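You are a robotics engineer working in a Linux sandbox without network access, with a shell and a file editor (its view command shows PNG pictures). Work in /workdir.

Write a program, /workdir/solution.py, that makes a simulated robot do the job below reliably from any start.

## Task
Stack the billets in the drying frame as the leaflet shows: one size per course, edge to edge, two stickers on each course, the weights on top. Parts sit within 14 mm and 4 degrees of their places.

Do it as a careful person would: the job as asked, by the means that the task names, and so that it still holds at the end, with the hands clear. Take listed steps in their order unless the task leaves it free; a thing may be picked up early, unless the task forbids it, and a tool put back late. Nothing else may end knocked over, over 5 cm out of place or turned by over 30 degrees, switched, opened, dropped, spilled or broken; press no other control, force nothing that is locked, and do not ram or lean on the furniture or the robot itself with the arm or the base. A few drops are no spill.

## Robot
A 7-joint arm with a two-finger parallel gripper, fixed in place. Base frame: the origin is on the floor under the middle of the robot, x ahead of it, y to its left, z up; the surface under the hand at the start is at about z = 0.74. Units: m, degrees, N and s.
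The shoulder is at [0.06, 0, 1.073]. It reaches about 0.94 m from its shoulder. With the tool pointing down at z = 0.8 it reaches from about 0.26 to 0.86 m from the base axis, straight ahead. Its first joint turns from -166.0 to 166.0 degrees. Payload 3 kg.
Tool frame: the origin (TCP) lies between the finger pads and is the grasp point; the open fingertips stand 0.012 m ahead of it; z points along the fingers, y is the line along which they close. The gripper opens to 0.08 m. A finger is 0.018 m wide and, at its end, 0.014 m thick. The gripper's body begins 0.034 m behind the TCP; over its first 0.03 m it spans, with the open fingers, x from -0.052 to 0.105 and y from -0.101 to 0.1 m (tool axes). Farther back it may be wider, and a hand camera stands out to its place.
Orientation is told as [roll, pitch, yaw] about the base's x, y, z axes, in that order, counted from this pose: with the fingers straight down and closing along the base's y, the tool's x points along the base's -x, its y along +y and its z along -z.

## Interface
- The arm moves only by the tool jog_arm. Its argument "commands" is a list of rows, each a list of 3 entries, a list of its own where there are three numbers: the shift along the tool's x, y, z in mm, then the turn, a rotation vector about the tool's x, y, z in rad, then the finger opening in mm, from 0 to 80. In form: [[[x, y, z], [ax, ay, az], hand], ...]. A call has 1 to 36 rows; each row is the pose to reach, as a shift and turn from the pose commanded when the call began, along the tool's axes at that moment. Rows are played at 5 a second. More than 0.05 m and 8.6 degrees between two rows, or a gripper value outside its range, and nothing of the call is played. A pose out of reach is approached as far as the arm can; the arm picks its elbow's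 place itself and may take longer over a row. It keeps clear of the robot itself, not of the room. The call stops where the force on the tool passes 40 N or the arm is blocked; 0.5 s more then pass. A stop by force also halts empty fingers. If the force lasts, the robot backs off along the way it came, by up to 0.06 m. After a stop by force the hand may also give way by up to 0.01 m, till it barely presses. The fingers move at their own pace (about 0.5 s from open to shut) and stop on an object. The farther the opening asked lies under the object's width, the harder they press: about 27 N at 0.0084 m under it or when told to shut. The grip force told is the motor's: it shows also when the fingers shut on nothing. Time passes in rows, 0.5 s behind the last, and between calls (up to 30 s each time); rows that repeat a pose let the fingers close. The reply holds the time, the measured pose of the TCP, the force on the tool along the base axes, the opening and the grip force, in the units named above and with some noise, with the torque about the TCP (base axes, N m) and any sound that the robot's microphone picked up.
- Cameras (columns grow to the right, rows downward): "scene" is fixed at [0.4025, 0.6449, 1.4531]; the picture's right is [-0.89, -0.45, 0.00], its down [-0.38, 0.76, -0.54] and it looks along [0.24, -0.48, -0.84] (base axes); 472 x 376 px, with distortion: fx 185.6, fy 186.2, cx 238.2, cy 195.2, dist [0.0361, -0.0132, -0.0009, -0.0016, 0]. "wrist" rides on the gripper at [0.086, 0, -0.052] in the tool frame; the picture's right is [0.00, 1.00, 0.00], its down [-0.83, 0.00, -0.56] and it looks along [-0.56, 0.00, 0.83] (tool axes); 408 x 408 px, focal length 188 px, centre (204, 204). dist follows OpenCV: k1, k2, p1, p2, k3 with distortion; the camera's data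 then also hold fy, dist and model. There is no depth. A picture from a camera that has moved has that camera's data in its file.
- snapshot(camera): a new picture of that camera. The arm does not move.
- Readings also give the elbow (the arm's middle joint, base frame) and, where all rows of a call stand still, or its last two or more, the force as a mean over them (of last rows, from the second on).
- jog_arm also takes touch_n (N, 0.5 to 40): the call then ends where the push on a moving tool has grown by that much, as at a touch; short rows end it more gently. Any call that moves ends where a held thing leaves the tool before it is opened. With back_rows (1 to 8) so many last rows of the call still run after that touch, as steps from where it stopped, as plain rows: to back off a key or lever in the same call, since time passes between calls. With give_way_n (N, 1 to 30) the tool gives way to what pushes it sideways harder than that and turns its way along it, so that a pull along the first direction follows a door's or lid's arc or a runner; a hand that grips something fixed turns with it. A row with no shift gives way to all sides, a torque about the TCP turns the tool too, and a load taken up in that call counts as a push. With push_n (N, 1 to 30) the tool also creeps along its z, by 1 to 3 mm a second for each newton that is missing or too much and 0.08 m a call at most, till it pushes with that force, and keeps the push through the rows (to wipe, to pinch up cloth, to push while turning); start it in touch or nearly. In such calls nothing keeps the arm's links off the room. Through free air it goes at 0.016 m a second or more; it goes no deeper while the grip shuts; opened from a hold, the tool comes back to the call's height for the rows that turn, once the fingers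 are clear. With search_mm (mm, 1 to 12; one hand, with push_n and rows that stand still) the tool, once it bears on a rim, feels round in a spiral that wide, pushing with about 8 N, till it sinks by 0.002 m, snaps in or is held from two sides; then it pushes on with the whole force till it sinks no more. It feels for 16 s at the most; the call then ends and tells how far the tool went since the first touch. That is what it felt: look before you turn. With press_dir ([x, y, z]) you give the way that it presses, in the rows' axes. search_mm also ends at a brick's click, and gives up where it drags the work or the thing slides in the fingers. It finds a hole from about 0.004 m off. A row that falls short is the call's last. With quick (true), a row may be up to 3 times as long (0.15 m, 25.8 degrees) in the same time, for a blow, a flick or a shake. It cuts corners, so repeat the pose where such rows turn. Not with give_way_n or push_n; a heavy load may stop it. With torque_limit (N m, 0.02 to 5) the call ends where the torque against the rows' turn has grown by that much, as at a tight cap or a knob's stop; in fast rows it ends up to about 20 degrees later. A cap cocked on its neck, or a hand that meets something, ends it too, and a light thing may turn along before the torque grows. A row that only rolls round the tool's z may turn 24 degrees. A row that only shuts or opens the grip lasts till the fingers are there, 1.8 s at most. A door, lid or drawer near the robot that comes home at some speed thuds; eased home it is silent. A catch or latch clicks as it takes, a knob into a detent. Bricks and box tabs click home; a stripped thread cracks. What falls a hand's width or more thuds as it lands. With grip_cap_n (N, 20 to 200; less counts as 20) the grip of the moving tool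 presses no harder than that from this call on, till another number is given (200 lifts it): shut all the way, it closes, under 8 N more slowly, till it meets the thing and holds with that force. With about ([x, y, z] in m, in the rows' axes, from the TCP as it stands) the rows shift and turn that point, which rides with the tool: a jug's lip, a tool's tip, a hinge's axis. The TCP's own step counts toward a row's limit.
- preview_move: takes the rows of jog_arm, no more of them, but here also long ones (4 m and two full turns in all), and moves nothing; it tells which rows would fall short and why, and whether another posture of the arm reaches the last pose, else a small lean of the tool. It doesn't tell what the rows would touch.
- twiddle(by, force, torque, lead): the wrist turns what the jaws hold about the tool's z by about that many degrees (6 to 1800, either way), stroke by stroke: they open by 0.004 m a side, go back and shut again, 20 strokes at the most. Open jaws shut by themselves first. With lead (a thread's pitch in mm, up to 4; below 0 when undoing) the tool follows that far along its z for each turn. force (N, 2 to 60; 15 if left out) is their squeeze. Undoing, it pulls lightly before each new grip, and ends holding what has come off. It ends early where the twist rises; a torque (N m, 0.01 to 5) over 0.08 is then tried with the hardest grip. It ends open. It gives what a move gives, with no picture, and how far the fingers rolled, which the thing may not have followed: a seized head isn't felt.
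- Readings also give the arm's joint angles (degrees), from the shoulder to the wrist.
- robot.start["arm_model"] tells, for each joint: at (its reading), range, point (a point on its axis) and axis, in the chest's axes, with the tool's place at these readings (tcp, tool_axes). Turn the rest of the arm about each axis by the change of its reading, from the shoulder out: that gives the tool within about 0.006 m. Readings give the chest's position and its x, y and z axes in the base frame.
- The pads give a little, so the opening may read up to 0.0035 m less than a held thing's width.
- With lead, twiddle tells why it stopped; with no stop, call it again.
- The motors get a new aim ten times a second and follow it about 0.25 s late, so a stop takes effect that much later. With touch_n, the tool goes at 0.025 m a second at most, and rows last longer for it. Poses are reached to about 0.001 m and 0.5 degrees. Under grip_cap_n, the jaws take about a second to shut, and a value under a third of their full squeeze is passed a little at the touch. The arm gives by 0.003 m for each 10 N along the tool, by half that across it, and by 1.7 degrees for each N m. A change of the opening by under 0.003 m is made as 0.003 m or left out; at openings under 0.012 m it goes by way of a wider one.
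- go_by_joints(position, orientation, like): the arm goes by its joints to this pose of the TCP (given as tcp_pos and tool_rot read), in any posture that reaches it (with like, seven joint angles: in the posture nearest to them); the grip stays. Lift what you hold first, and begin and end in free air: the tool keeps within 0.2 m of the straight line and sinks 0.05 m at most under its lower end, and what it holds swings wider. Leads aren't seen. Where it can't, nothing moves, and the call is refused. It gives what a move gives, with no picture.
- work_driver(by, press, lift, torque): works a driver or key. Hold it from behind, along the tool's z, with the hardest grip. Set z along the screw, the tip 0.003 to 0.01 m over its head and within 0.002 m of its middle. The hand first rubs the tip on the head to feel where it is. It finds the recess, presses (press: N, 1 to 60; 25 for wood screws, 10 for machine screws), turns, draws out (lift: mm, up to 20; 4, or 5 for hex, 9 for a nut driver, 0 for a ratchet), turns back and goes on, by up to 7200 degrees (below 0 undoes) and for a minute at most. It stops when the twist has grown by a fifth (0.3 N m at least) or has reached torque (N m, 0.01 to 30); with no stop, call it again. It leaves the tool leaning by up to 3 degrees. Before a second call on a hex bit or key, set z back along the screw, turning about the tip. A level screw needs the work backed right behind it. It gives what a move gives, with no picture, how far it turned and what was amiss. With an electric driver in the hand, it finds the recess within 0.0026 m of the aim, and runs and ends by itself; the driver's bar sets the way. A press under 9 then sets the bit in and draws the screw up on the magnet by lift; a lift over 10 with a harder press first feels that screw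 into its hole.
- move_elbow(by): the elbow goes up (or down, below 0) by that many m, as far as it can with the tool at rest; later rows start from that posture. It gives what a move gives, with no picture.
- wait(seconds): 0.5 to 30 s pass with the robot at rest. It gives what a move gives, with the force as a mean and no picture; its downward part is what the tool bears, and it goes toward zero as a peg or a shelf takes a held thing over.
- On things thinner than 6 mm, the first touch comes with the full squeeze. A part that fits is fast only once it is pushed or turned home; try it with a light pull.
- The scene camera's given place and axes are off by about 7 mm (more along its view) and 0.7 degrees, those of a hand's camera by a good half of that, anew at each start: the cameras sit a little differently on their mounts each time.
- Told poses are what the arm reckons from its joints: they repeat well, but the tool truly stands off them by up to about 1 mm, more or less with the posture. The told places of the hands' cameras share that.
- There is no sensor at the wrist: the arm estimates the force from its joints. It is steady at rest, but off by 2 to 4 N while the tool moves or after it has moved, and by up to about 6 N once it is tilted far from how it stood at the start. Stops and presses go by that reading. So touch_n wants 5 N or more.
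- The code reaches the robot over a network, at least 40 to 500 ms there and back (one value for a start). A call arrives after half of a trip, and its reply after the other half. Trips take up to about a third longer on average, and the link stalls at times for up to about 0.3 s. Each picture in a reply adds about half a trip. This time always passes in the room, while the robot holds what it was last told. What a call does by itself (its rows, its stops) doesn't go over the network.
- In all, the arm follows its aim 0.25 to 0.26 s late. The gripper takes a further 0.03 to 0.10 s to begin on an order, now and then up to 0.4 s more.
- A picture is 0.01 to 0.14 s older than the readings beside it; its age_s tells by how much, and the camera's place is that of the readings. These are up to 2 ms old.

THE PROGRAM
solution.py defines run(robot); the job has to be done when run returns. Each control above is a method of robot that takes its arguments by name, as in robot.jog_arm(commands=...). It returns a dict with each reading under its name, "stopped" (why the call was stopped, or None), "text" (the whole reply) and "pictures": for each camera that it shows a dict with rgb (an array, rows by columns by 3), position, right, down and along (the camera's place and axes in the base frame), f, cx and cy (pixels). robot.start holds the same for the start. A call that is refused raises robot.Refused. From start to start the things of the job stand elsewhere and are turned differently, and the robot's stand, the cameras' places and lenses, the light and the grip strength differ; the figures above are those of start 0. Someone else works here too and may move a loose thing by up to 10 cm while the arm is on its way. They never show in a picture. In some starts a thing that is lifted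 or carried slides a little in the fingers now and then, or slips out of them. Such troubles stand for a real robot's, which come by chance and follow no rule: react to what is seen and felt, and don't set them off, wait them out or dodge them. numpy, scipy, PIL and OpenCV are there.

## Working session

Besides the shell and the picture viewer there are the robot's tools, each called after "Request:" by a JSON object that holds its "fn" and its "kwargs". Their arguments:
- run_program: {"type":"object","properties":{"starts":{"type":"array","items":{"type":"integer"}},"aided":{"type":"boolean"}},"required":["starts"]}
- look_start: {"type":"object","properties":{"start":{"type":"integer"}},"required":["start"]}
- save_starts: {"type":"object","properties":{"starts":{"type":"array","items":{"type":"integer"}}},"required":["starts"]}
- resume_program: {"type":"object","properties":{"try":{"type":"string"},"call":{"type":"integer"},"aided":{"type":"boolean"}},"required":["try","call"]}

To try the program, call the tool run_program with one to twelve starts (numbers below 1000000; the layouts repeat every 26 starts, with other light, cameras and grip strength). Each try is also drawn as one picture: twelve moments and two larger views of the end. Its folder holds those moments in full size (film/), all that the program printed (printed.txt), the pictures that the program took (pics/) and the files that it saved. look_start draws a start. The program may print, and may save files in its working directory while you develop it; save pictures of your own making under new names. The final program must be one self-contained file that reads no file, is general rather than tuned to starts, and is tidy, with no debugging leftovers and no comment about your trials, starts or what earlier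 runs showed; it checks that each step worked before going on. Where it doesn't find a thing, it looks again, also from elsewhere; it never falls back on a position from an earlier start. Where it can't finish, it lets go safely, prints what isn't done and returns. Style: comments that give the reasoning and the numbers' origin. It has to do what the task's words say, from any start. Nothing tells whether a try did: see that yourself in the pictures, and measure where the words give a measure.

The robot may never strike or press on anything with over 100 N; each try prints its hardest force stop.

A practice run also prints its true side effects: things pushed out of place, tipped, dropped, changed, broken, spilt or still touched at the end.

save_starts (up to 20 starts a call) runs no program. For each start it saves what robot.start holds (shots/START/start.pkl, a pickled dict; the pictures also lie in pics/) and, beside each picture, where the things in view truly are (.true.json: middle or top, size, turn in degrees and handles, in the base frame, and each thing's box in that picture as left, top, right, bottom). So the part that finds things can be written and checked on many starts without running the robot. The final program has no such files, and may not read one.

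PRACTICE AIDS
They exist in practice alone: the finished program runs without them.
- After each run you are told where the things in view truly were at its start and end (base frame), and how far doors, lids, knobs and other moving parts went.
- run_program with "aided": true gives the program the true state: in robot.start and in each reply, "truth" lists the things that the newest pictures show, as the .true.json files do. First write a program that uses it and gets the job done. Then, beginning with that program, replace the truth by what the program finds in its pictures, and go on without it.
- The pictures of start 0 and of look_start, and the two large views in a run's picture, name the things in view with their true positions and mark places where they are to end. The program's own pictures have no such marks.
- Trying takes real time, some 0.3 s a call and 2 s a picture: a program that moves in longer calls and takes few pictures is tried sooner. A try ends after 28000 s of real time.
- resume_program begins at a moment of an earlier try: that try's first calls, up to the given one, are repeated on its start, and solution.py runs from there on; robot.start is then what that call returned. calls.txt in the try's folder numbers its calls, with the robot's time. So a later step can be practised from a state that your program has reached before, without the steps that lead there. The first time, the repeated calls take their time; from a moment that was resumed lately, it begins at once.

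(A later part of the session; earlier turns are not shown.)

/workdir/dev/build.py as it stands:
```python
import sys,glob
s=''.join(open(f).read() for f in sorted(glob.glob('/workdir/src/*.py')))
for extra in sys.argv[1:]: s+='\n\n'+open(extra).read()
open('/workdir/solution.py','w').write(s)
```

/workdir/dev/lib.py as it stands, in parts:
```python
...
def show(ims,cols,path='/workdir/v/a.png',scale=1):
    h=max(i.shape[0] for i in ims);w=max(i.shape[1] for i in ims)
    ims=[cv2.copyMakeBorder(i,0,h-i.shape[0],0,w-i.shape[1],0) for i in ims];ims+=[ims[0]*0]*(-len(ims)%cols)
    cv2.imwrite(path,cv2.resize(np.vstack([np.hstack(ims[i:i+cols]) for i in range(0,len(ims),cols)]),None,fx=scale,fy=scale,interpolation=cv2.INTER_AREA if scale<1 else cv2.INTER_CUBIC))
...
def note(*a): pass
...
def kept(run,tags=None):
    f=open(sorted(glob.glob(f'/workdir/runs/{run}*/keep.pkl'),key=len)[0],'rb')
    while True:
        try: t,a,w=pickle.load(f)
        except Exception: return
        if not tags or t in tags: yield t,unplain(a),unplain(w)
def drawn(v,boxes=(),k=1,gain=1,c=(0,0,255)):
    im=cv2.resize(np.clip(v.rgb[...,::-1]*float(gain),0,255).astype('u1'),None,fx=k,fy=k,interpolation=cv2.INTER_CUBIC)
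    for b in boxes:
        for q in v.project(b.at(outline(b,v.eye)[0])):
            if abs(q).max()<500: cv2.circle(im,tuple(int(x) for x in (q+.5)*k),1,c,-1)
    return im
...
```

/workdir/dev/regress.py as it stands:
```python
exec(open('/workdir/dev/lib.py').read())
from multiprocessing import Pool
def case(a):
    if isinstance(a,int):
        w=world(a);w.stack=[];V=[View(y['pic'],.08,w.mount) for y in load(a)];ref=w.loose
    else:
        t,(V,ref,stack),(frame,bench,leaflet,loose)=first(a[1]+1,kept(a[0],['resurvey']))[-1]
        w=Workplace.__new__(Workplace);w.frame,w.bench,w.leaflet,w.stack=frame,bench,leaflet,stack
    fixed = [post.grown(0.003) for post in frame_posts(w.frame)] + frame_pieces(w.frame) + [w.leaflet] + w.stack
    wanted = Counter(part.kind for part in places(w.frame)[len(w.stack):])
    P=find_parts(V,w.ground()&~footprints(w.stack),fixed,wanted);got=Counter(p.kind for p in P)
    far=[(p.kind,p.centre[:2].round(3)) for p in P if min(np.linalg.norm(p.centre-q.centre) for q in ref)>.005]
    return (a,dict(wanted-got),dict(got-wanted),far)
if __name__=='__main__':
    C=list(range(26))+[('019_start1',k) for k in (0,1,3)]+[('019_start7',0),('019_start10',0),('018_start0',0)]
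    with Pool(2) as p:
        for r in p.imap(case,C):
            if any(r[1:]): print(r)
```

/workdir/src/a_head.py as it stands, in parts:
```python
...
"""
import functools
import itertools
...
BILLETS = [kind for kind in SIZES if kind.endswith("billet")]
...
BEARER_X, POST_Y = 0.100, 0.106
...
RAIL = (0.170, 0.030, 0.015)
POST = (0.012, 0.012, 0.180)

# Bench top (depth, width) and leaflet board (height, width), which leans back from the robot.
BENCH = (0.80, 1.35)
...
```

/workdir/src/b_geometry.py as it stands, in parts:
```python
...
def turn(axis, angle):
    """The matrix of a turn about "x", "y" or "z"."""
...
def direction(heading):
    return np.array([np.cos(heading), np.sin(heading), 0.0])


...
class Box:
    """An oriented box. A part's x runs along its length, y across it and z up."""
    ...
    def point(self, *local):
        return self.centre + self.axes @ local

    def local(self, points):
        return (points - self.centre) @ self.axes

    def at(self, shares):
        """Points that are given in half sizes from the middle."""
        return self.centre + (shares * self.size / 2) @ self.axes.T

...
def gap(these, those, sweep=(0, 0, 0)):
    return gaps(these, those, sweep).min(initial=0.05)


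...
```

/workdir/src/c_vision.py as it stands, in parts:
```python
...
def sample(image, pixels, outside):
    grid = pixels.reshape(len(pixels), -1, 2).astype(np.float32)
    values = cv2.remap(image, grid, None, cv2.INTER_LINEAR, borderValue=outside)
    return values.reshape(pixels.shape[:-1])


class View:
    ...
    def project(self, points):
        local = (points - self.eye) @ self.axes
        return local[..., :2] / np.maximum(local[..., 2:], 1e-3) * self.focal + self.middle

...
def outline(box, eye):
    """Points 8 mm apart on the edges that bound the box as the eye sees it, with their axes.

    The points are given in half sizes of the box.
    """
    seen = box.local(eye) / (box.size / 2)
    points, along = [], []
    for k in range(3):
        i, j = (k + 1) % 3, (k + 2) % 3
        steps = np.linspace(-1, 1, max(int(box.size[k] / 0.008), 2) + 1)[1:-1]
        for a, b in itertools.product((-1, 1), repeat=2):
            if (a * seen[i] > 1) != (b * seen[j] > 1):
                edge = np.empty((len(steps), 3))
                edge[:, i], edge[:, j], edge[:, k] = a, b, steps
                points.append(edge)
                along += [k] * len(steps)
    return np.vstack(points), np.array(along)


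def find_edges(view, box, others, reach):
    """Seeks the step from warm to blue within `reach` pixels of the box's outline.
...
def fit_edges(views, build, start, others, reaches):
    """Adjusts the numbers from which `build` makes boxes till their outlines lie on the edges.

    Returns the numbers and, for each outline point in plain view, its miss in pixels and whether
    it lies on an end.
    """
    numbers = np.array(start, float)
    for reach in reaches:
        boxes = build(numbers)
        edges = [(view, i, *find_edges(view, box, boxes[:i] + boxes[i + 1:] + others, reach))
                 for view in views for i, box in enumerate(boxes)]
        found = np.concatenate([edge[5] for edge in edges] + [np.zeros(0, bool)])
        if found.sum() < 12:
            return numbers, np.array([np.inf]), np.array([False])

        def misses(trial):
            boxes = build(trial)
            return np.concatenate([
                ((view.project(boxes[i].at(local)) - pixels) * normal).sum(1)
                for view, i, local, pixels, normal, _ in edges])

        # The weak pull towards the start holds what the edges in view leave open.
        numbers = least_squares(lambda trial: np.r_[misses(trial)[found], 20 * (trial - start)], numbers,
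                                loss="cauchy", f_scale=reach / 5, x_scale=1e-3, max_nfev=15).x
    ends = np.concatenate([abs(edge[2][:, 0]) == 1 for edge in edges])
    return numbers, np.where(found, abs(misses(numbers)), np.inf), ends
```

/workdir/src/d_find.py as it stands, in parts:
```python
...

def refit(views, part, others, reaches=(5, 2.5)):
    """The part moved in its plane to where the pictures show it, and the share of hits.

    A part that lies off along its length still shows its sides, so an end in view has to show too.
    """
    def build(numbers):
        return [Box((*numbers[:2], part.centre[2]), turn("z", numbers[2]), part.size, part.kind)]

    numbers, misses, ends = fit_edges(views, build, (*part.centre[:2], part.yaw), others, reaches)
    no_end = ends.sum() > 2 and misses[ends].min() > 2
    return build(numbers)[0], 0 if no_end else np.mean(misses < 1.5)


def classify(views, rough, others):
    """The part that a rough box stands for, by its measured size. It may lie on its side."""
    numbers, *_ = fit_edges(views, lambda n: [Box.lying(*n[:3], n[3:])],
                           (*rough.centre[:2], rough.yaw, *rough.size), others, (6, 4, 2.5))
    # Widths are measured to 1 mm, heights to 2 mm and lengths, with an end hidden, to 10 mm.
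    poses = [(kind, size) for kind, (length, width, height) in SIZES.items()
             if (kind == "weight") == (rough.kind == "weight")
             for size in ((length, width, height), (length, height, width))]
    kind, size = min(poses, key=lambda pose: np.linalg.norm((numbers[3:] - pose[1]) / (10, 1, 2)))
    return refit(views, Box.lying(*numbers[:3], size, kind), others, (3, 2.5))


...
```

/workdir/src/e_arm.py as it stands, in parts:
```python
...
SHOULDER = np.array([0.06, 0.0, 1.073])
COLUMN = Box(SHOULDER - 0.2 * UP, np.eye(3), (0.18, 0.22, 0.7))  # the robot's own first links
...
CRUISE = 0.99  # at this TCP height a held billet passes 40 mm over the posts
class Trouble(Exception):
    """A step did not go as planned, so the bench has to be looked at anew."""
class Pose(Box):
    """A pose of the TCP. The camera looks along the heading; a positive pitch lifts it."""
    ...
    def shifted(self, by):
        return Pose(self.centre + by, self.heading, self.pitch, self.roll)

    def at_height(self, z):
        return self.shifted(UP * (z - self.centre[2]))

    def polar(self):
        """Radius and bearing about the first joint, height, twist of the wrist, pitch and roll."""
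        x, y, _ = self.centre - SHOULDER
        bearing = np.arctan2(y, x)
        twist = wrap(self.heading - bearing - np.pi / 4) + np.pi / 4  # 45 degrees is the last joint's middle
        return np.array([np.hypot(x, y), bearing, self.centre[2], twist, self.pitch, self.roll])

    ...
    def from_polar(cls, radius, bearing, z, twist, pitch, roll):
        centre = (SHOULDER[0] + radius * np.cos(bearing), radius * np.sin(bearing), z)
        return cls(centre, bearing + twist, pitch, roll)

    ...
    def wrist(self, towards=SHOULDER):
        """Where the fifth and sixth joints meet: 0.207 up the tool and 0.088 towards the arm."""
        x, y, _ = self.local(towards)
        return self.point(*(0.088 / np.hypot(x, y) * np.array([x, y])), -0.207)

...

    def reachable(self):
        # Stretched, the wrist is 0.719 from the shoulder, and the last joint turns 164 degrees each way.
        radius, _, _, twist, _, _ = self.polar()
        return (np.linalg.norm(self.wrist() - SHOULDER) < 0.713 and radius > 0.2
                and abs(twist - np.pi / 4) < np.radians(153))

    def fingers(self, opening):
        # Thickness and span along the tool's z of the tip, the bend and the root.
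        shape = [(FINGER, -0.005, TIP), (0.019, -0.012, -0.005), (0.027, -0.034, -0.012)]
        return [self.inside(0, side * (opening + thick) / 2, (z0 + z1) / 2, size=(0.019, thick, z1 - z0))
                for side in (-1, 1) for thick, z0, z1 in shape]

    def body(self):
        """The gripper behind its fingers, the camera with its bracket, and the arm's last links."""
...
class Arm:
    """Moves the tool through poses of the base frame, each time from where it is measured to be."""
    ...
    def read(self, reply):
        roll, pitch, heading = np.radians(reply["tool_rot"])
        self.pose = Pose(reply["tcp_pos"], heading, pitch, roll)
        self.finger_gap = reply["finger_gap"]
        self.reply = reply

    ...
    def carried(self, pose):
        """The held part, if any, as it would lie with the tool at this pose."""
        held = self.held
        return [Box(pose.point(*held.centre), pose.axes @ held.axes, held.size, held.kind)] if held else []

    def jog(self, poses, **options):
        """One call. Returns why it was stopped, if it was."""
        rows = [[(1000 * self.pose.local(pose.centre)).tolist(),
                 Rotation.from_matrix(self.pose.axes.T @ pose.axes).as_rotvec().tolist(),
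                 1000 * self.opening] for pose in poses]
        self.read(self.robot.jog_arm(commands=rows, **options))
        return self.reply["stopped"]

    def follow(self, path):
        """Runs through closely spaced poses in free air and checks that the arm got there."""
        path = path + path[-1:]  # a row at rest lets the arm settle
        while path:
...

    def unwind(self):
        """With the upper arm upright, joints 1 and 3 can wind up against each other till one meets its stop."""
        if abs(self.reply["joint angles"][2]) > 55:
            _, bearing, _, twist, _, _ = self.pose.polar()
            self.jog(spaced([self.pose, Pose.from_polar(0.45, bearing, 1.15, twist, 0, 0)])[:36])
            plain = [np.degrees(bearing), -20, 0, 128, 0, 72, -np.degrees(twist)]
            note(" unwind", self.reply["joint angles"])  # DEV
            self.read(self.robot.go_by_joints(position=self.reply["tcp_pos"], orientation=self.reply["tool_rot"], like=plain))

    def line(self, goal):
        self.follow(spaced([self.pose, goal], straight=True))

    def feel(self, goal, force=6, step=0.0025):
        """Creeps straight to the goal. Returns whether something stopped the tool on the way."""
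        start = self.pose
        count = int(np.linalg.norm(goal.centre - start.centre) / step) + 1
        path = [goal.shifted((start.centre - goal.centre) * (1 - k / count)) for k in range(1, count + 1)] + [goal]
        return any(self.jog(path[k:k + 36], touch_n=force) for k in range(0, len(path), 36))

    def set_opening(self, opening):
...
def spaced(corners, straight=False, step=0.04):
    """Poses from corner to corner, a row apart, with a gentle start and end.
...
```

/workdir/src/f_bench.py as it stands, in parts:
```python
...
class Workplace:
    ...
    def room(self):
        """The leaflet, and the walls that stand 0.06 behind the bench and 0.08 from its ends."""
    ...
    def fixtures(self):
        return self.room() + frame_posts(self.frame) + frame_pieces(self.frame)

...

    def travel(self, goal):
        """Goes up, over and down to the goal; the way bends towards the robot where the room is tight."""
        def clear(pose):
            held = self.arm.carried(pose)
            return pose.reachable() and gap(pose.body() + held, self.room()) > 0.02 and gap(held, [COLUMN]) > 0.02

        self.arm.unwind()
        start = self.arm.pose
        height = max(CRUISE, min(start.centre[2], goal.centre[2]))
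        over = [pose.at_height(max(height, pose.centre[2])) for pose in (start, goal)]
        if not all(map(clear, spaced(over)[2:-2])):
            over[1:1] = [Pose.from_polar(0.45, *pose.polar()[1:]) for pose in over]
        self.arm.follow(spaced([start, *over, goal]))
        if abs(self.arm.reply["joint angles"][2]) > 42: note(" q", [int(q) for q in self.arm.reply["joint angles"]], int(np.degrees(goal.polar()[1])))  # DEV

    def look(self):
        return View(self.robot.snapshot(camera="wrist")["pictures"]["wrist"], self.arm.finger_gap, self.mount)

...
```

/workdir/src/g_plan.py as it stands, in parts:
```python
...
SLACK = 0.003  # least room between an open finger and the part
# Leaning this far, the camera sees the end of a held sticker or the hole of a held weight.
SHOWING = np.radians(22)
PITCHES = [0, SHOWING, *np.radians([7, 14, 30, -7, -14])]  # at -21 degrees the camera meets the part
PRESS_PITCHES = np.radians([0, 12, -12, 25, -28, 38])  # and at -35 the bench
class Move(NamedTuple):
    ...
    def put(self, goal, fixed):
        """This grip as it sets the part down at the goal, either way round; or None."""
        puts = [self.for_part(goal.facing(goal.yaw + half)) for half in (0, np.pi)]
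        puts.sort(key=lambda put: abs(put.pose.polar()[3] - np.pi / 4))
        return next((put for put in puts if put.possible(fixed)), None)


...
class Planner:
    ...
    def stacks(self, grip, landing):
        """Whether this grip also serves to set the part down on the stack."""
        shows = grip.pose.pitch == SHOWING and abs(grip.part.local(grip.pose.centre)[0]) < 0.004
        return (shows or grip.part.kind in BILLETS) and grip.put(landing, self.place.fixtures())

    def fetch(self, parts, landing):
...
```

View /workdir/v/a.png

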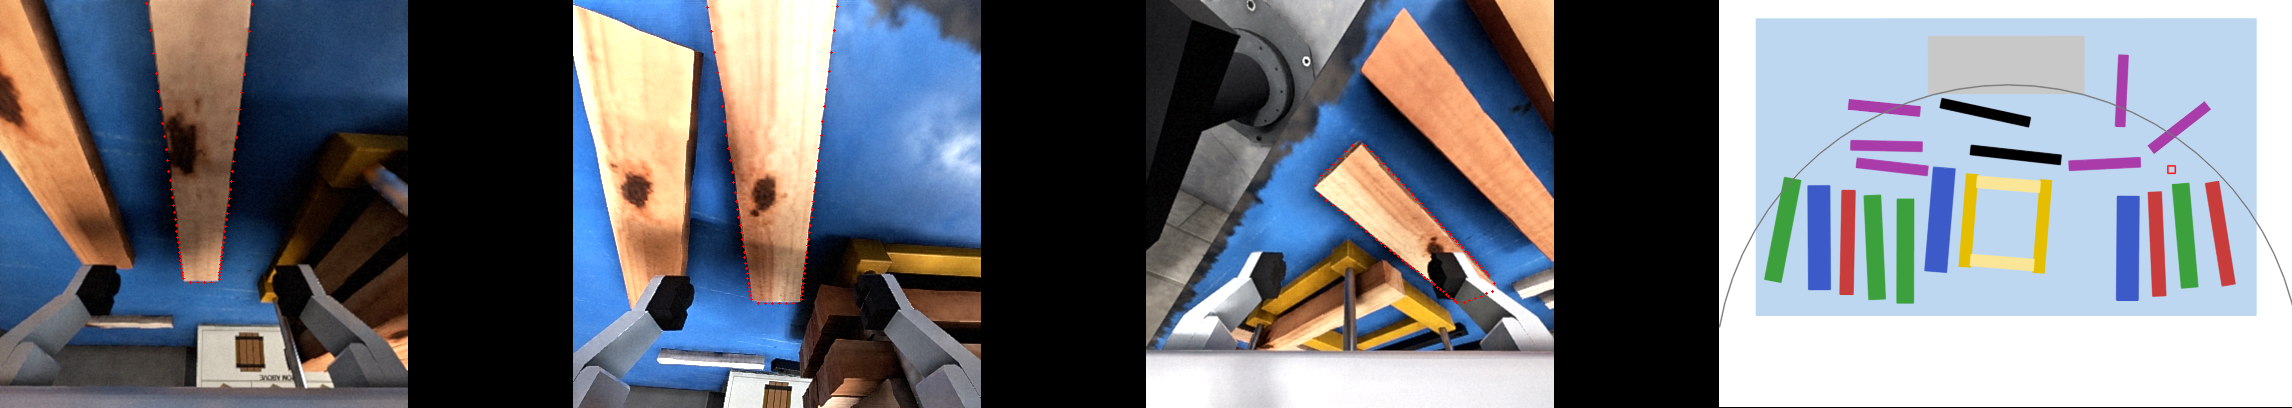

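```bash
cd /workdir && cat > dev/x_exp.py <<'E'
def run(robot):
    print(robot.start['text'][:700])
    arm=Arm(robot);arm.opening=0
    if arm.finger_gap>.03:
        for k in range(3):
            s=arm.feel(arm.pose.at_height(.769),force=8,step=.004);print(s,arm.pose.centre,arm.reply['wrist_force'],arm.reply['stopped'],arm.reply['joint angles'])
    robot.snapshot(camera='scene')
E
python dev/build.py dev/x_exp.py
```

```text
(no output)
```

Request:
{"fn": "resume_program", "kwargs": {"try": "022_start3", "call": 164, "aided": true}}

```text
start 3: the program ran to its end; ended at 340 s after 4 calls; force stops 1, the hardest at 40 N; side effects: ds w1 is still touched; ds m4 is still touched; picture: runs/025_start3/film.png
truly, at the start (base frame, m): drying frame middle [0.479, 0.009, 0.83], turned 175.0 degrees; short square billet middle [0.4, 0.288, 0.755], turned -88.0 degrees; short square billet middle [0.427, 0.436, 0.755], turned -91.0 degrees; short square billet middle [0.46, -0.238, 0.755], turned -96.0 degrees; short square billet middle [0.424, -0.401, 0.755], turned -87.0 degrees; short square billet middle [0.452, -0.573, 0.755], turned 99.0 degrees; short sticker middle [0.632, 0.315, 0.748], turned -6.0 degrees; short sticker middle [0.64, -0.259, 0.748], turned 3.0 degrees; short narrow billet middle [0.414, 0.362, 0.752], turned -87.0 degrees; short narrow billet middle [0.461, 0.612, 0.752], turned 79.0 degrees; short narrow billet middle [0.443, -0.162, 0.752], turned -92.0 degrees; short narrow billet middle [0.447, -0.477, 0.752], turned -85.0 degrees; short sticker middle [0.688, 0.331, 0.748], turned -1.0 degrees; short sticker middle [0.84, -0.306, 0.748], turned -93.0 degrees; short wide billet middle [0.431, 0.191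, 0.749], turned -95.0 degrees; short wide billet middle [0.44, 0.513, 0.749], turned -90.0 degrees
truly, at the end (base frame, m): drying frame middle [0.479, 0.009, 0.83], turned 175.0 degrees; short square billet middle [0.435, 0.012, 0.785], turned 175.0 degrees; short square billet middle [0.397, 0.016, 0.785], turned -5.0 degrees; short square billet middle [0.424, -0.401, 0.755], turned -87.0 degrees; short square billet middle [0.452, -0.573, 0.755], turned 99.0 degrees; short sticker middle [0.64, -0.259, 0.748], turned 3.0 degrees; short narrow billet middle [0.414, 0.362, 0.752], turned -87.0 degrees; short narrow billet middle [0.404, 0.279, 0.752], turned -90.0 degrees; short narrow billet middle [0.446, -0.477, 0.752], turned -85.0 degrees; short sticker middle [0.84, -0.306, 0.748], turned -93.0 degrees; short wide billet middle [0.638, -0.493, 0.769], turned 14.0 degrees; short wide billet middle [0.412, -0.322, 0.749], turned -90.0 degrees; short sticker middle [0.74, -0.462, 0.748], turned 38.0 degrees; steel weight middle [0.664, -0.018, 0.747], turned -96.0 degrees; steel weight middle [0.779, 0.064, 0.747], turned -102.0 degrees
clock: 336.5
tcp_pos: [0.6242, -0.4412, 0.7765]
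tool_rot: [0.0, 7.4, -75.1]
wrist_force: [0.1, -0.6, 1.1]
moment: [0.17, 0.05, 0.12]
finger_gap: 0.0578
gripper_force: 44.1
joint angles: [-17.5, 61.1, -30.8, 73.9, 36.6, 60.9, 18.6]
elbow: [0.3441, -0.134, 1.1639]
joints allow a turn about the tool's z of: [110.0, -260.0]
chest position: [-0.0, 0.0, 1.0731]
chest axes: [[1.0, 0.0, 0.0], [0.0, 1.0, 0.0], [0.0, 0.0, 1.0]]
stops so far: 1, the hardest at 40 N
stopped in row 10: the force on the tool changed by as much as was asked; the commanded pose now lies on the row's line, as far along as the tool got
True [ 0.6242 -0.4409  0.7762] [-0.2, -1.1, 2.2] stopped in row 3: the force on the tool changed by as much as was asked; the commanded pose now lies on the row's line, as far along as the tool got [-17.4, 61.4, -30.9, 73.5, 36.2, 61.3, 19.1]
True [ 0.6244 -0.4411  0.7758] [-2.3, -1.9, 1.1] stopped in row 3: the force on the tool changed by as much as was asked; the commanded pose now lies on the row's line, as far along as the tool got [-17.3, 61.7, -31.0, 73.1, 35.7, 61.7, 19.9]
True [ 0.6246 -0.441   0.7754] [-1.3, -1.4, 0.7] stopped in row 3: the force on the tool changed by as much as was asked; the commanded pose now lies on the row's line, as far along as the tool got [-17.3, 61.9, -31.2, 72.6, 35.3, 62.1, 20.5]
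```

Request:
{"fn": "resume_program", "kwargs": {"try": "022_start3", "call": 83, "aided": true}}

```text
start 3: the program ran to its end; ended at 161 s after 1 calls; force stops 1, the hardest at 40 N; side effects: ds w1 is still touched; picture: runs/026_start3/film.png
truly, at the start (base frame, m): drying frame middle [0.479, 0.009, 0.83], turned 175.0 degrees; short square billet middle [0.4, 0.288, 0.755], turned -88.0 degrees; short square billet middle [0.427, 0.436, 0.755], turned -91.0 degrees; short square billet middle [0.46, -0.238, 0.755], turned -96.0 degrees; short square billet middle [0.424, -0.401, 0.755], turned -87.0 degrees; short square billet middle [0.452, -0.573, 0.755], turned 99.0 degrees; short sticker middle [0.632, 0.315, 0.748], turned -6.0 degrees; short sticker middle [0.64, -0.259, 0.748], turned 3.0 degrees; short narrow billet middle [0.414, 0.362, 0.752], turned -87.0 degrees; short narrow billet middle [0.461, 0.612, 0.752], turned 79.0 degrees; short narrow billet middle [0.443, -0.162, 0.752], turned -92.0 degrees; short narrow billet middle [0.447, -0.477, 0.752], turned -85.0 degrees; short sticker middle [0.688, 0.331, 0.748], turned -1.0 degrees; short sticker middle [0.84, -0.306, 0.748], turned -93.0 degrees; short wide billet middle [0.431, 0.191, 0.749], turned -95.0 degrees; short wide billet middle [0.44, 0.513, 0.749], turned -90.0 degrees
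truly, at the end (base frame, m): drying frame middle [0.479, 0.009, 0.83], turned 175.0 degrees; short square billet middle [0.4, 0.288, 0.755], turned -88.0 degrees; short square billet middle [0.427, 0.436, 0.755], turned -91.0 degrees; short square billet middle [0.399, 0.016, 0.785], turned -5.0 degrees; short square billet middle [0.424, -0.401, 0.755], turned -87.0 degrees; short square billet middle [0.452, -0.573, 0.755], turned 99.0 degrees; short sticker middle [0.632, 0.315, 0.748], turned -6.0 degrees; short sticker middle [0.64, -0.259, 0.748], turned 3.0 degrees; short narrow billet middle [0.414, 0.362, 0.752], turned -87.0 degrees; short narrow billet middle [0.461, 0.612, 0.752], turned 79.0 degrees; short narrow billet middle [0.443, -0.162, 0.752], turned -92.0 degrees; short narrow billet middle [0.447, -0.477, 0.752], turned -85.0 degrees; short sticker middle [0.688, 0.331, 0.748], turned -1.0 degrees; short sticker middle [0.84, -0.306, 0.748], turned -93.0 degrees; short wide billet middle [0.434, 0.191, 0.749], turned -95.0 degrees; short wide billet middle [0.44, 0.513, 0.749], turned -90.0 degrees
clock: 161.2
tcp_pos: [0.3186, 0.1998, 0.7705]
tool_rot: [-0.1, -0.1, -49.7]
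wrist_force: [-1.6, -0.6, 1.3]
moment: [0.01, -0.18, -0.02]
finger_gap: 0.0
gripper_force: 0.0
joint angles: [-76.7, -25.1, 132.6, 158.2, 77.0, 18.6, 32.0]
elbow: [0.0771, 0.193, 1.3359]
joints allow a turn about the tool's z of: [90.0, -250.0]
chest position: [-0.0, 0.0002, 1.0731]
chest axes: [[1.0, 0.0, 0.0001], [0.0, 1.0, -0.0002], [-0.0001, 0.0002, 1.0]]
stops so far: 1, the hardest at 40 N
stopped in row 7: the force on the tool passed its limit at 40 N (the readings are from after the stop); the commanded pose is now the measured one
```

```bash
cd /workdir && python -c "
from PIL import Image
a=Image.open('runs/025_start3/film.png');b=Image.open('runs/026_start3/film.png');print(a.size)
w,h=a.size
o=Image.new('RGB',(1280+640,400));o.paste(a.crop((0,h-400,1280,h)),(0,0));o.paste(b.crop((0,b.size[1]-400,640,b.size[1])),(1280,0));o.save('v/a.png')"
```

```text
(1280, 1000)
```

View /workdir/v/a.png

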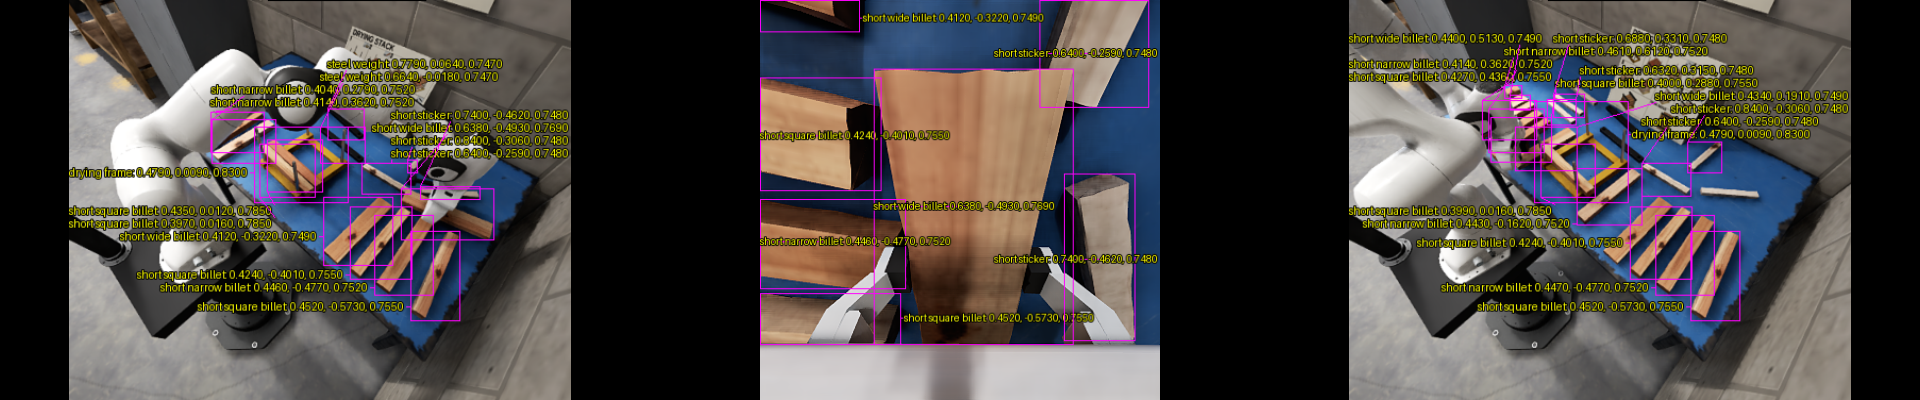

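```bash
cd /workdir && cat > dev/x_exp.py <<'E'
def run(robot):
    arm=Arm(robot)
    def st():
        r=arm.reply;e=np.array(r['elbow'])-SHOULDER;b=arm.pose.polar()[1]
        return '%s off %d'%([int(q) for q in r['joint angles'][:5]],1e3*e@direction(b+np.pi/2))
    def go(*p):
        q=spaced([arm.pose,Pose.from_polar(p[0],np.radians(p[1]),p[2],np.radians(p[3]),np.radians(p[4]),0)])
        try: arm.follow(q)
        except Trouble as e: print('T',e)
    for r,b,tw,pi in [(.33,55,-87,0),(.33,55,90,0),(.29,55,0,0),(.33,55,180,0),(.38,55,90,22),(.38,55,-90,0),(.45,55,180,0),(.45,-60,-90,0),(.7,-60,90,0),(.3,-60,90,22)]:
        go(r,b,.99,tw,pi);s=st()
        if abs(arm.reply['joint angles'][2])>85:
            go(.53,b,1.05,tw,0);arm.read(robot.move_elbow(by=.2));s+=' FLIP '+st();q=arm.reply
            try: arm.read(robot.go_by_joints(position=q['tcp_pos'],orientation=q['tool_rot'],like=[b,0,0,125,0,55,-tw]))
            except robot.Refused: s+='refused'
            go(r,b,.99,tw,pi)
        arm.read(robot.move_elbow(by=.15));s+=' > '+st()
        go(r,b,.79,tw,pi);s+=' low '+st();go(r,b,.99,tw,pi)
        print((r,b,tw,pi),s)
E
python dev/build.py dev/x_exp.py
```

```text
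(no output)
```

Request:
{"fn": "run_program", "kwargs": {"starts": [0], "aided": true}}

```text
start 0: the program ran to its end; ended at 130 s after 47 calls; force stops 1, the hardest at 40 N; side effects: none; picture: runs/027_start0/film.png
truly, at the start (base frame, m): drying frame middle [0.529, 0.06, 0.83], turned -91.0 degrees; short square billet middle [0.404, 0.327, 0.755], turned -94.0 degrees; short square billet middle [0.424, 0.486, 0.755], turned -88.0 degrees; short square billet middle [0.457, -0.205, 0.755], turned -87.0 degrees; short square billet middle [0.439, -0.355, 0.755], turned -90.0 degrees; short square billet middle [0.412, -0.542, 0.755], turned -81.0 degrees; short sticker middle [0.656, 0.343, 0.748], turned 139.0 degrees; short sticker middle [0.63, -0.21, 0.748], turned 1.0 degrees; short narrow billet middle [0.402, 0.405, 0.752], turned -90.0 degrees; short narrow billet middle [0.462, 0.652, 0.752], turned -86.0 degrees; short narrow billet middle [0.436, -0.139, 0.752], turned -88.0 degrees; short narrow billet middle [0.527, -0.416, 0.752], turned -91.0 degrees; short sticker middle [0.691, 0.486, 0.748], turned 93.0 degrees; short sticker middle [0.8, -0.298, 0.748], turned -177.0 degrees; short wide billet middle [0.31, 0.105, 0.749], turned 7.0 degrees; short wide billet middle [0.479, 0.57, 0.749], turned -89.0 degrees
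truly, at the end (base frame, m): drying frame middle [0.529, 0.06, 0.83], turned -91.0 degrees; short square billet middle [0.404, 0.327, 0.755], turned -94.0 degrees; short square billet middle [0.424, 0.486, 0.755], turned -88.0 degrees; short square billet middle [0.457, -0.205, 0.755], turned -87.0 degrees; short square billet middle [0.439, -0.355, 0.755], turned -90.0 degrees; short square billet middle [0.412, -0.542, 0.755], turned -81.0 degrees; short sticker middle [0.656, 0.343, 0.748], turned 139.0 degrees; short sticker middle [0.63, -0.21, 0.748], turned 1.0 degrees; short narrow billet middle [0.402, 0.405, 0.752], turned -90.0 degrees; short narrow billet middle [0.462, 0.652, 0.752], turned -86.0 degrees; short narrow billet middle [0.436, -0.139, 0.752], turned -88.0 degrees; short narrow billet middle [0.527, -0.416, 0.752], turned -91.0 degrees; short sticker middle [0.691, 0.486, 0.748], turned 93.0 degrees; short sticker middle [0.8, -0.298, 0.748], turned -177.0 degrees; short wide billet middle [0.31, 0.105, 0.749], turned 7.0 degrees; short wide billet middle [0.479, 0.57, 0.749], turned -89.0 degrees
(0.33, 55, -87, 0) [20, -40, 37, 162, 28] off 129 > [47, -33, 7, 163, 5] off 24 low [45, 8, 6, 166, -10] off -11
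(0.33, 55, 90, 0) [79, -36, -25, 163, -19] off -84 > [71, -34, -17, 163, -12] off -55 low [73, 9, -12, 166, 23] off 24
T the arm fell short
(0.29, 55, 0, 0) [56, -43, -1, 169, -1] off -5 > [56, -43, -1, 169, -1] off -5 low [137, -3, -90, 173, -21] off -27
(0.33, 55, 180, 0) [123, -75, -64, 157, -61] off -304 > [98, -45, -46, 161, -37] off -170 low [163, -21, -125, 160, -68] off -128
(0.38, 55, 90, 22) [91, -23, -28, 152, -38] off -65 > [76, -21, -13, 153, -32] off -32 low [72, 13, -14, 152, -51] off 25
(0.38, 55, -90, 0) [51, -22, 3, 155, 1] off 6 > [51, -22, 3, 155, 1] off 6 low [51, 12, 2, 158, -4] off -6
(0.45, 55, 180, 0) [90, -12, -35, 143, -9] off -40 > [90, -12, -35, 143, -9] off -40 low [82, 21, -22, 144, 27] off 56
(0.45, -60, -90, 0) [-13, -14, -46, 142, -14] off -58 > [-39, -10, -21, 142, -5] off -21 low [-41, 19, -14, 145, 17] off 36
T stopped in row 3: the force on the tool passed its limit at 40 N (the readings are from after the stop); the commanded pose is now the measured one
(0.7, -60, 90, 0) [-50, 31, -11, 86, 7] off 21 > [-50, 31, -11, 86, 7] off 21 low [-50, 31, -11, 87, 7] off 21
(0.3, -60, 90, 22) [-42, -37, -6, 165, -30] off -45 > [-42, -37, -6, 165, -30] off -45 low [-51, 7, -7, 163, -66] off 6
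```

```bash
cd /workdir && python - <<'E'
def edit(f,*pairs):
    s=open(f).read()
    for a,b in pairs:
        if isinstance(a,tuple): a=s[s.index(a[0]):s.index(a[1],s.index(a[0])) if a[1] else None]
        assert a in s,a
        s=s.replace(a,b)
    open(f,'w').write(s)
open('dev/ed.py','w').write('''def edit(f,*pairs):
    f='/workdir/src/'+f;s=open(f).read()
    for a,b in pairs:
        if isinstance(a,tuple): a=s[s.index(a[0]):s.index(a[1],s.index(a[0])) if a[1] else None]
        assert s.count(a)==1,(s.count(a),a)
        s=s.replace(a,b)
    open(f,'w').write(s)
''')
edit('src/e_arm.py',
(("    def reachable(self):","    def fingers("),'''    def fold(self):
        """The wrist's distance from the first joint's axis. Under 0.215 the elbow has to swing out."""
        return np.linalg.norm((self.wrist() - SHOULDER)[:2])

    def reachable(self):
        """Stretched, the wrist is 0.719 from the shoulder, and the last joint turns 160 degrees each way.

        The tightest fold, 0.17, is kept for work on the stack, where no other pose may be left.
        """
        twist = self.polar()[3]
        return (np.linalg.norm(self.wrist() - SHOULDER) < 0.713 and abs(twist - np.pi / 4) < np.radians(153)
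                and self.fold() > (0.215 if self.centre[2] < 0.8 else 0.174 - 0.03 * min(np.cos(twist), 0)))

'''),
(("    def unwind(self):","    def line("),'''    def wound(self):
        """Past the upright upper arm, joints 1 and 3 can wind up against each other, towards their stops."""
        return abs(self.reply["joint angles"][2]) > 85

    def unwind(self):
        """At a radius of 0.53 the upper arm stands upright, so the two joints turn back with the tool at rest."""
        _, bearing, _, twist, _, _ = self.pose.polar()
        note(" unwind", self.reply["joint angles"])  # DEV
        self.jog(spaced([self.pose, self.pose.at_height(1.05), Pose.from_polar(0.53, bearing, 1.05, twist, 0, 0)])[:36])
        self.raise_elbow()
        plain = [np.degrees(bearing), 0, 0, 125, 0, 55, -np.degrees(twist)]
        with contextlib.suppress(self.robot.Refused):
            self.read(self.robot.go_by_joints(position=self.reply["tcp_pos"], orientation=self.reply["tool_rot"], like=plain))
        note(" ->", self.reply["joint angles"][:3])  # DEV

    def raise_elbow(self):
        """Turns of the tool drag the elbow sideways; the model of the forearm has it upright."""
        left = direction(self.pose.polar()[1] + np.pi / 2)
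        if abs((self.reply["elbow"] - self.pose.wrist()) @ left) > 0.045:
            self.read(self.robot.move_elbow(by=0.3))

'''),
('''        return any(self.jog(path[k:k + 36], touch_n=force) for k in range(0, len(path), 36))
''','''        for rows in (path[k:k + 36] for k in range(0, len(path), 36)):
            if self.jog(rows, touch_n=force):
                return True
            if np.linalg.norm(self.pose.centre - rows[-1].centre) > 0.006:
                raise Trouble("the arm fell short")
        return False
'''),
('''        self.read(self.robot.jog_arm(commands=rows, **options))
        return self.reply["stopped"]
''','''        self.read(self.robot.jog_arm(commands=rows, **options))
        if self.held and self.finger_gap < 0.01:
            self.held = None
            raise Trouble("the part slipped out of the fingers")
        return self.reply["stopped"]
'''))
edit('src/a_head.py',("import functools","import contextlib\nimport functools"))
edit('src/f_bench.py',
(("    def travel(self, goal):","    def look(self)"),'''    def route(self, goal):
        """Up, over and down to the goal; the way bends towards the robot where the room is tight."""
        def clear(pose):
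            held = self.arm.carried(pose)
            return (pose.reachable() and gap(pose.body() + held, self.room()) > 0.02
                    and gap(held, [COLUMN]) > 0.02)

        start = self.arm.pose
        height = max(CRUISE, min(start.centre[2], goal.centre[2]))
        over = [pose.at_height(max(height, pose.centre[2])) for pose in (start, goal)]
        if not all(map(clear, spaced(over)[2:-2])):
            over[1:1] = [Pose.from_polar(0.45, *pose.polar()[1:]) for pose in over]
        return spaced([start, *over, goal])

    def travel(self, goal):
        arm = self.arm
        try:
            arm.follow(self.route(goal))
        except Trouble:
            if arm.reply["stopped"] or not arm.wound():
                raise
        if arm.wound():
            arm.unwind()
            arm.follow(self.route(goal))
        arm.raise_elbow()

'''))
edit('src/c_vision.py',
("        steps = np.linspace(-1, 1, max(int(box.size[k] / 0.008), 2) + 1)[1:-1]\n",
 "        steps = np.linspace(-1, 1, 2 * max(int(box.size[k] / 0.008), 2) + 1)[1::2]\n"),
("f_scale=reach / 5,","f_scale=max(reach / 5, 1.2),"))
edit('src/d_find.py',
(("def refit(views","def classify("),'''def refit(views, part, others, reaches=(5, 2.5)):
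    """The part moved in its plane to where the pictures show it, and the share of hits.

    A part that lies off along its length still shows its sides, so the ends in view have to show
    too. A weight's hole, 20 mm from its end, can pass for that end, hence the further tries.
    """
    def build(numbers):
        return [Box((*numbers[:2], part.centre[2]), turn("z", numbers[2]), part.size, part.kind)]

    fits = []
    for along in (0, 0.018, -0.018):
        numbers, misses, ends = fit_edges(views, build, (*part.point(along, 0, 0)[:2], part.yaw), others, reaches)
        end_hits = np.mean(misses[ends] < 2) if ends.sum() > 2 else 0.5
        fits.append((build(numbers)[0], np.mean(misses < 2), end_hits))
        if end_hits > 0.8:
            break
    seen, hits, end_hits = max(fits, key=lambda fit: fit[1] + fit[2] / 3 - 3 * np.linalg.norm(fit[0].centre - part.centre))
    return seen, hits if end_hits > 0.4 else 0


'''))
edit('src/g_plan.py',
("*np.radians([7, 14, 30, -7, -14])]","*np.radians([7, 14, 30, 38, -7, -14])]"),
("# Leaning this far, the camera sees the end of a held sticker or the hole of a held weight.\nSHOWING = np.radians(22)","SHOWING = np.radians(22)  # leaning this far, the camera sees the hole of a held weight"),
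('''        shows = grip.pose.pitch == SHOWING and abs(grip.part.local(grip.pose.centre)[0]) < 0.004
        return (shows or grip.part.kind in BILLETS) and grip.put(landing, self.place.fixtures())
''','''        # Each degree of lean brings 0.7 mm more of a held weight into view.
        shows = abs(grip.part.local(grip.pose.centre)[0]) < 0.004 + 0.04 * (grip.pose.pitch - SHOWING)
        return (shows or grip.part.kind != "weight") and grip.put(landing, self.place.fixtures())
'''))
E
cat > dev/t8.py <<'E'
exec(open('/workdir/dev/lib.py').read())
from multiprocessing import Pool
def f(r):
    o=[]
    for t,(v,p,others),w in kept(r,['locate']):
        s,h=refit([v],p,others,(8,4,2.5));d=p.local(s.centre)*1e3
        if h<.8 or abs(d[0])>3: o.append('%s z%.2f %.1f %.1f h%.2f'%(p.kind[:3],v.tool.centre[2],d[0],d[1],h))
    return r,o
with Pool(2) as P:
    for r,o in P.imap(f,['022_start0','022_start1','022_start12','022_start3']): print(r,'; '.join(o))
E
export OMP_NUM_THREADS=1; time python dev/t8.py; time python dev/regress.py
```

```text
022_start0 wei z0.83 -1.2 -0.1 h0.77; nar z0.99 -4.4 2.9 h1.00; wid z0.99 -3.6 -0.2 h1.00; sti z0.85 0.1 1.1 h0.76; wei z0.99 -18.8 -0.4 h1.00; wei z0.84 -21.2 -0.5 h1.00
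022_start1 squ z0.85 17.7 -0.6 h1.00; nar z0.99 0.6 -0.2 h0.78
022_start12 sti z0.85 0.4 -0.6 h0.67
022_start3 wei z0.99 -3.5 2.1 h0.89
(7, {}, {}, [('sticker', array([0.825, 0.393]))])
(('019_start1', 1), {}, {}, [('weight', array([ 0.717, -0.177])), ('square billet', array([ 0.541, -0.549]))])
(('019_start1', 3), {}, {}, [('weight', array([ 0.717, -0.177])), ('square billet', array([ 0.541, -0.55 ]))])
(('019_start10', 0), {}, {}, [('square billet', array([ 0.46 , -0.261]))])
(('018_start0', 0), {}, {}, [('weight', array([ 0.398, -0.233]))])
real	0m5.977s
user	0m7.548s
sys	0m2.107s

real	1m35.054s
user	3m0.961s
sys	0m6.531s
```

```bash
cd /workdir && cat > dev/t7.py <<'E'
exec(open('/workdir/dev/lib.py').read())
ims=[]
def ed(v,part,others,gain=1.3):
    seen=part;im=drawn(v,k=2,gain=gain)
    l,px,n,f=find_edges(v,seen,others,4);m=abs(((v.project(seen.at(l))-px)*n).sum(1))
    for q,ok,mm in zip(v.project(seen.at(l)),f,m): cv2.circle(im,tuple(int(x) for x in (q+.5)*2),2,(0,255,0) if ok and mm<2 else (0,255,255) if ok else (0,0,255),-1)
    return im[:,200:620]
for r in ('022_start1','022_start12'):
  for t,(v,p,others),w in kept(r,['locate']):
    s,h=refit([v],p,others,(8,4,2.5));d=p.local(s.centre)*1e3
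    if abs(d[0])>10 or h<.7: ims+=[ed(v,p,others),ed(v,s,others)]
show(ims,4,scale=.8)
E
python dev/t7.py
```

```text
(no output)
```

View /workdir/v/a.png

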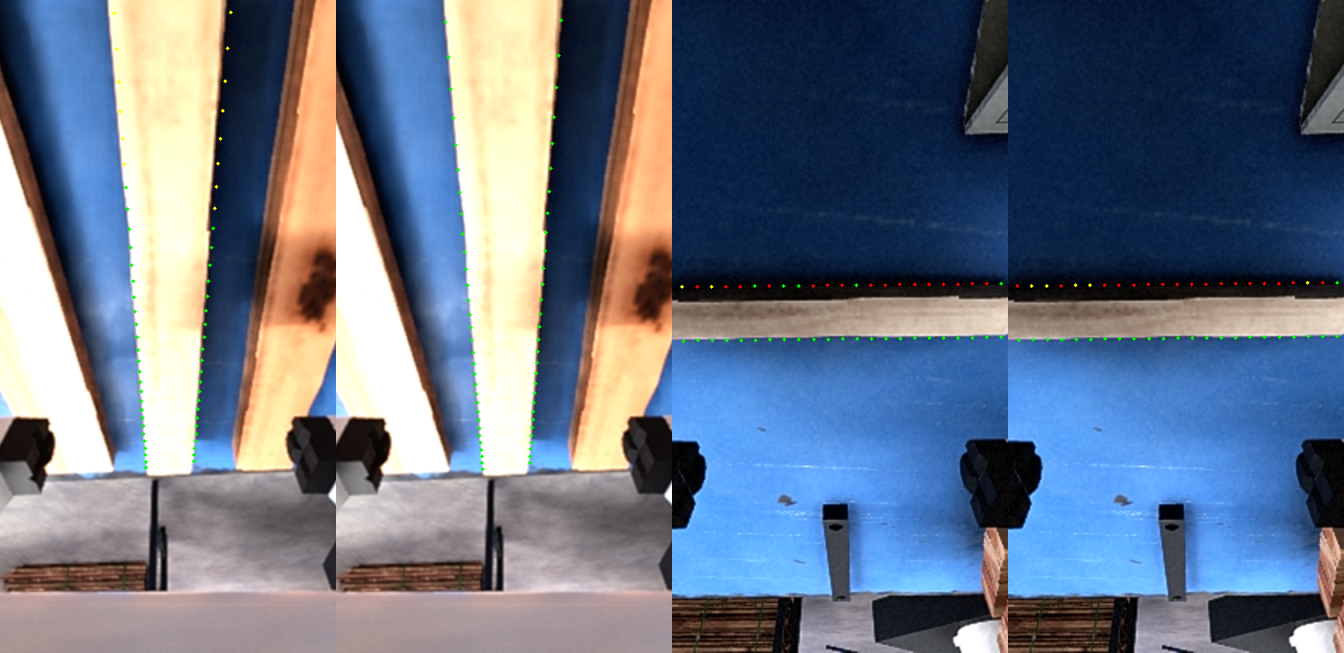

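```bash
cd /workdir && python - <<'E'
exec(open('dev/ed.py').read())
edit('d_find.py',
(("    fits = []\n    for along in","def classify("),'''    fits = []
    for along in (0, 0.018, -0.018):
        numbers, misses, ends = fit_edges(views, build, (*part.point(along, 0, 0)[:2], part.yaw), others, reaches)
        end_hits = np.mean(misses[ends] < 2) if ends.sum() > 2 else 0.5
        fits.append((build(numbers)[0], np.mean(misses < 2) if end_hits > 0.4 else 0))
        if end_hits > 0.8 and fits[-1][1] > fits[0][1] - 0.05:
            return fits[-1]
    return fits[0]


'''))
open('src/d_find.py','a').write('''

def measure_held(view, weight):
    """A held weight as it lies now, having slid or turned in the fingers; None if its hole is not seen.

    The fingers fix its sides. How far apart these look gives its depth and tilt, and the hole
    under the camera then gives its place along its length.
    """
    def build(sink, tilt, aside=0, swing=0):
        return Box(weight.point(0, aside, -sink), weight.axes @ turn("y", tilt) @ turn("z", swing), weight.size, weight.kind)

    def steps(pixels):
        """The change of colour along each row of pixels, over two pixels."""
        colours = np.array([sample(image, pixels, np.nan) for image in view.colours])
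        return np.nan_to_num(np.linalg.norm(colours[..., 4:] - colours[..., :-4], axis=0))

    near = np.sign(weight.local(view.eye)[0])
    rim = np.array([(near * along, side, 1) for along in np.linspace(0.3, 0.75, 25) for side in (-1, 1)])
    offsets = np.arange(-8, 8.1, 0.5)
    numbers = np.zeros(4)
    for _ in range(2):
        rows = view.project(build(*numbers).at(rim))[:, None] + offsets[:, None] * (1, 0)
        edges = rows[np.arange(len(rim)), steps(rows).argmax(1) + 2, 0]
        numbers = least_squares(lambda trial: view.project(build(*trial).at(rim))[:, 0] - edges, numbers,
                                loss="cauchy", x_scale=1e-3).x
    seen = build(*numbers)
    along = np.arange(0.082, 0.12, 0.0002)
    change = steps(view.project(np.array([[seen.point(near * x, y, weight.size[2] / 2) for x in along]
                                          for y in (-0.001, 0, 0.001)]))).mean(0)
    hole = along[change.argmax() + 2]
    note(" held", numbers[[0, 2]] * 1e3, np.degrees(numbers[[1, 3]]), hole * 1e3, change.max(), np.median(change))  # DEV
    if change.max() < 5 * np.median(change):
        return None
    return build(*numbers[:2]).shifted(seen.axes[:, 0] * near * (hole - (POST_Y - HOLE / 2)))
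''')
edit('a_head.py',("POST = (0.012, 0.012, 0.180)\n","POST = (0.012, 0.012, 0.180)\nHOLE = 0.015  # a weight has a hole this wide for each of two posts\n"))
E
cat > dev/t8.py <<'E'
exec(open('/workdir/dev/lib.py').read())
def note(*a): print(*[np.round(x,1) if not isinstance(x,str) else x for x in a])
for r in ['022_start0','022_start12','019_start10','019_start1']:
    for t,a,w in kept(r,['thread','held','gripped']):
        if a[1].kind=='weight':
            pitch=np.degrees(np.arccos(-a[0].tool.axes[2,2]))
            if pitch>20: print(r,t,round(pitch),end=' ');measure_held(a[0],a[1])
E
python dev/t8.py
```

```text
022_start0 gripped 22  held [ 4.9 -1.7] [ 2.7 -0.9] 106.4 7.3 3.2
022_start0 held 22  held [ 1.1 -0.5] [-3. -0.] 103.6 7.6 3.2
022_start0 thread 22  held [ 0.3 -0.8] [-4.2  0.1] 96.8 8.7 3.3
022_start0 thread 22  held [ 1.1 -0.9] [ 4.  -0.2] 101.6 9.7 2.7
022_start0 gripped 22  held [ 3.9 -1.8] [ 1.8 -0.9] 105.2 25.0 2.8
022_start0 held 22  held [ 0.8 -1.5] [-0.1 -0.3] 105.6 180.2 3.4
022_start0 thread 22  held [-0.6 -1.6] [-0.7 -0.3] 105.6 169.1 3.3
022_start0 thread 22  held [ 0.5 -1.2] [-0.3 -0.1] 107.0 141.7 3.3
022_start0 gripped 22  held [ 3.1 -1. ] [ 0.9 -0.4] 105.4 53.0 3.2
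022_start0 held 22  held [ 1.5 -0.9] [0.2 0.1] 105.4 147.2 3.6
022_start0 thread 22  held [ 0.1 -0.2] [-0.6  0.1] 105.2 146.4 3.0
022_start0 thread 22  held [ 3.5 -0.6] [1.3 0.3] 106.2 82.1 2.9
022_start0 gripped 22  held [ 2.  -1.3] [ 1.4 -0.1] 98.8 98.3 3.1
022_start0 held 22  held [ 1.8 -1. ] [ 0.2 -0.4] 105.6 158.9 3.4
022_start0 thread 22  held [ 0.9 -0.8] [-0.5 -0.2] 105.4 136.6 3.5
022_start0 thread 22  held [ 3.2 -0.6] [0.7 0. ] 107.2 101.3 3.0
022_start12 gripped 22  held [ 0.8 -0.2] [ 0.5 -0.1] 98.4 128.8 2.7
022_start12 held 22  held [ 2.1 -0.2] [ 0.7 -0.1] 99.2 135.5 3.4
022_start12 thread 22  held [ 1.6 -0.5] [ 0.7 -0.1] 104.2 221.4 3.0
022_start12 thread 22  held [ 0.6 -0.5] [-0.2 -0.2] 105.2 295.1 3.0
022_start12 gripped 22  held [ 0.9 -0.3] [-0.1  0.1] 99.2 102.5 2.7
022_start12 held 22  held [ 2.  -0.3] [ 1.1 -0. ] 102.8 285.0 2.8
022_start12 thread 22  held [ 2.  -0.7] [ 1.  -0.1] 103.2 304.2 3.0
022_start12 thread 22  held [ 1.9 -0.6] [ 1.2 -0.2] 98.4 433.4 2.2
```

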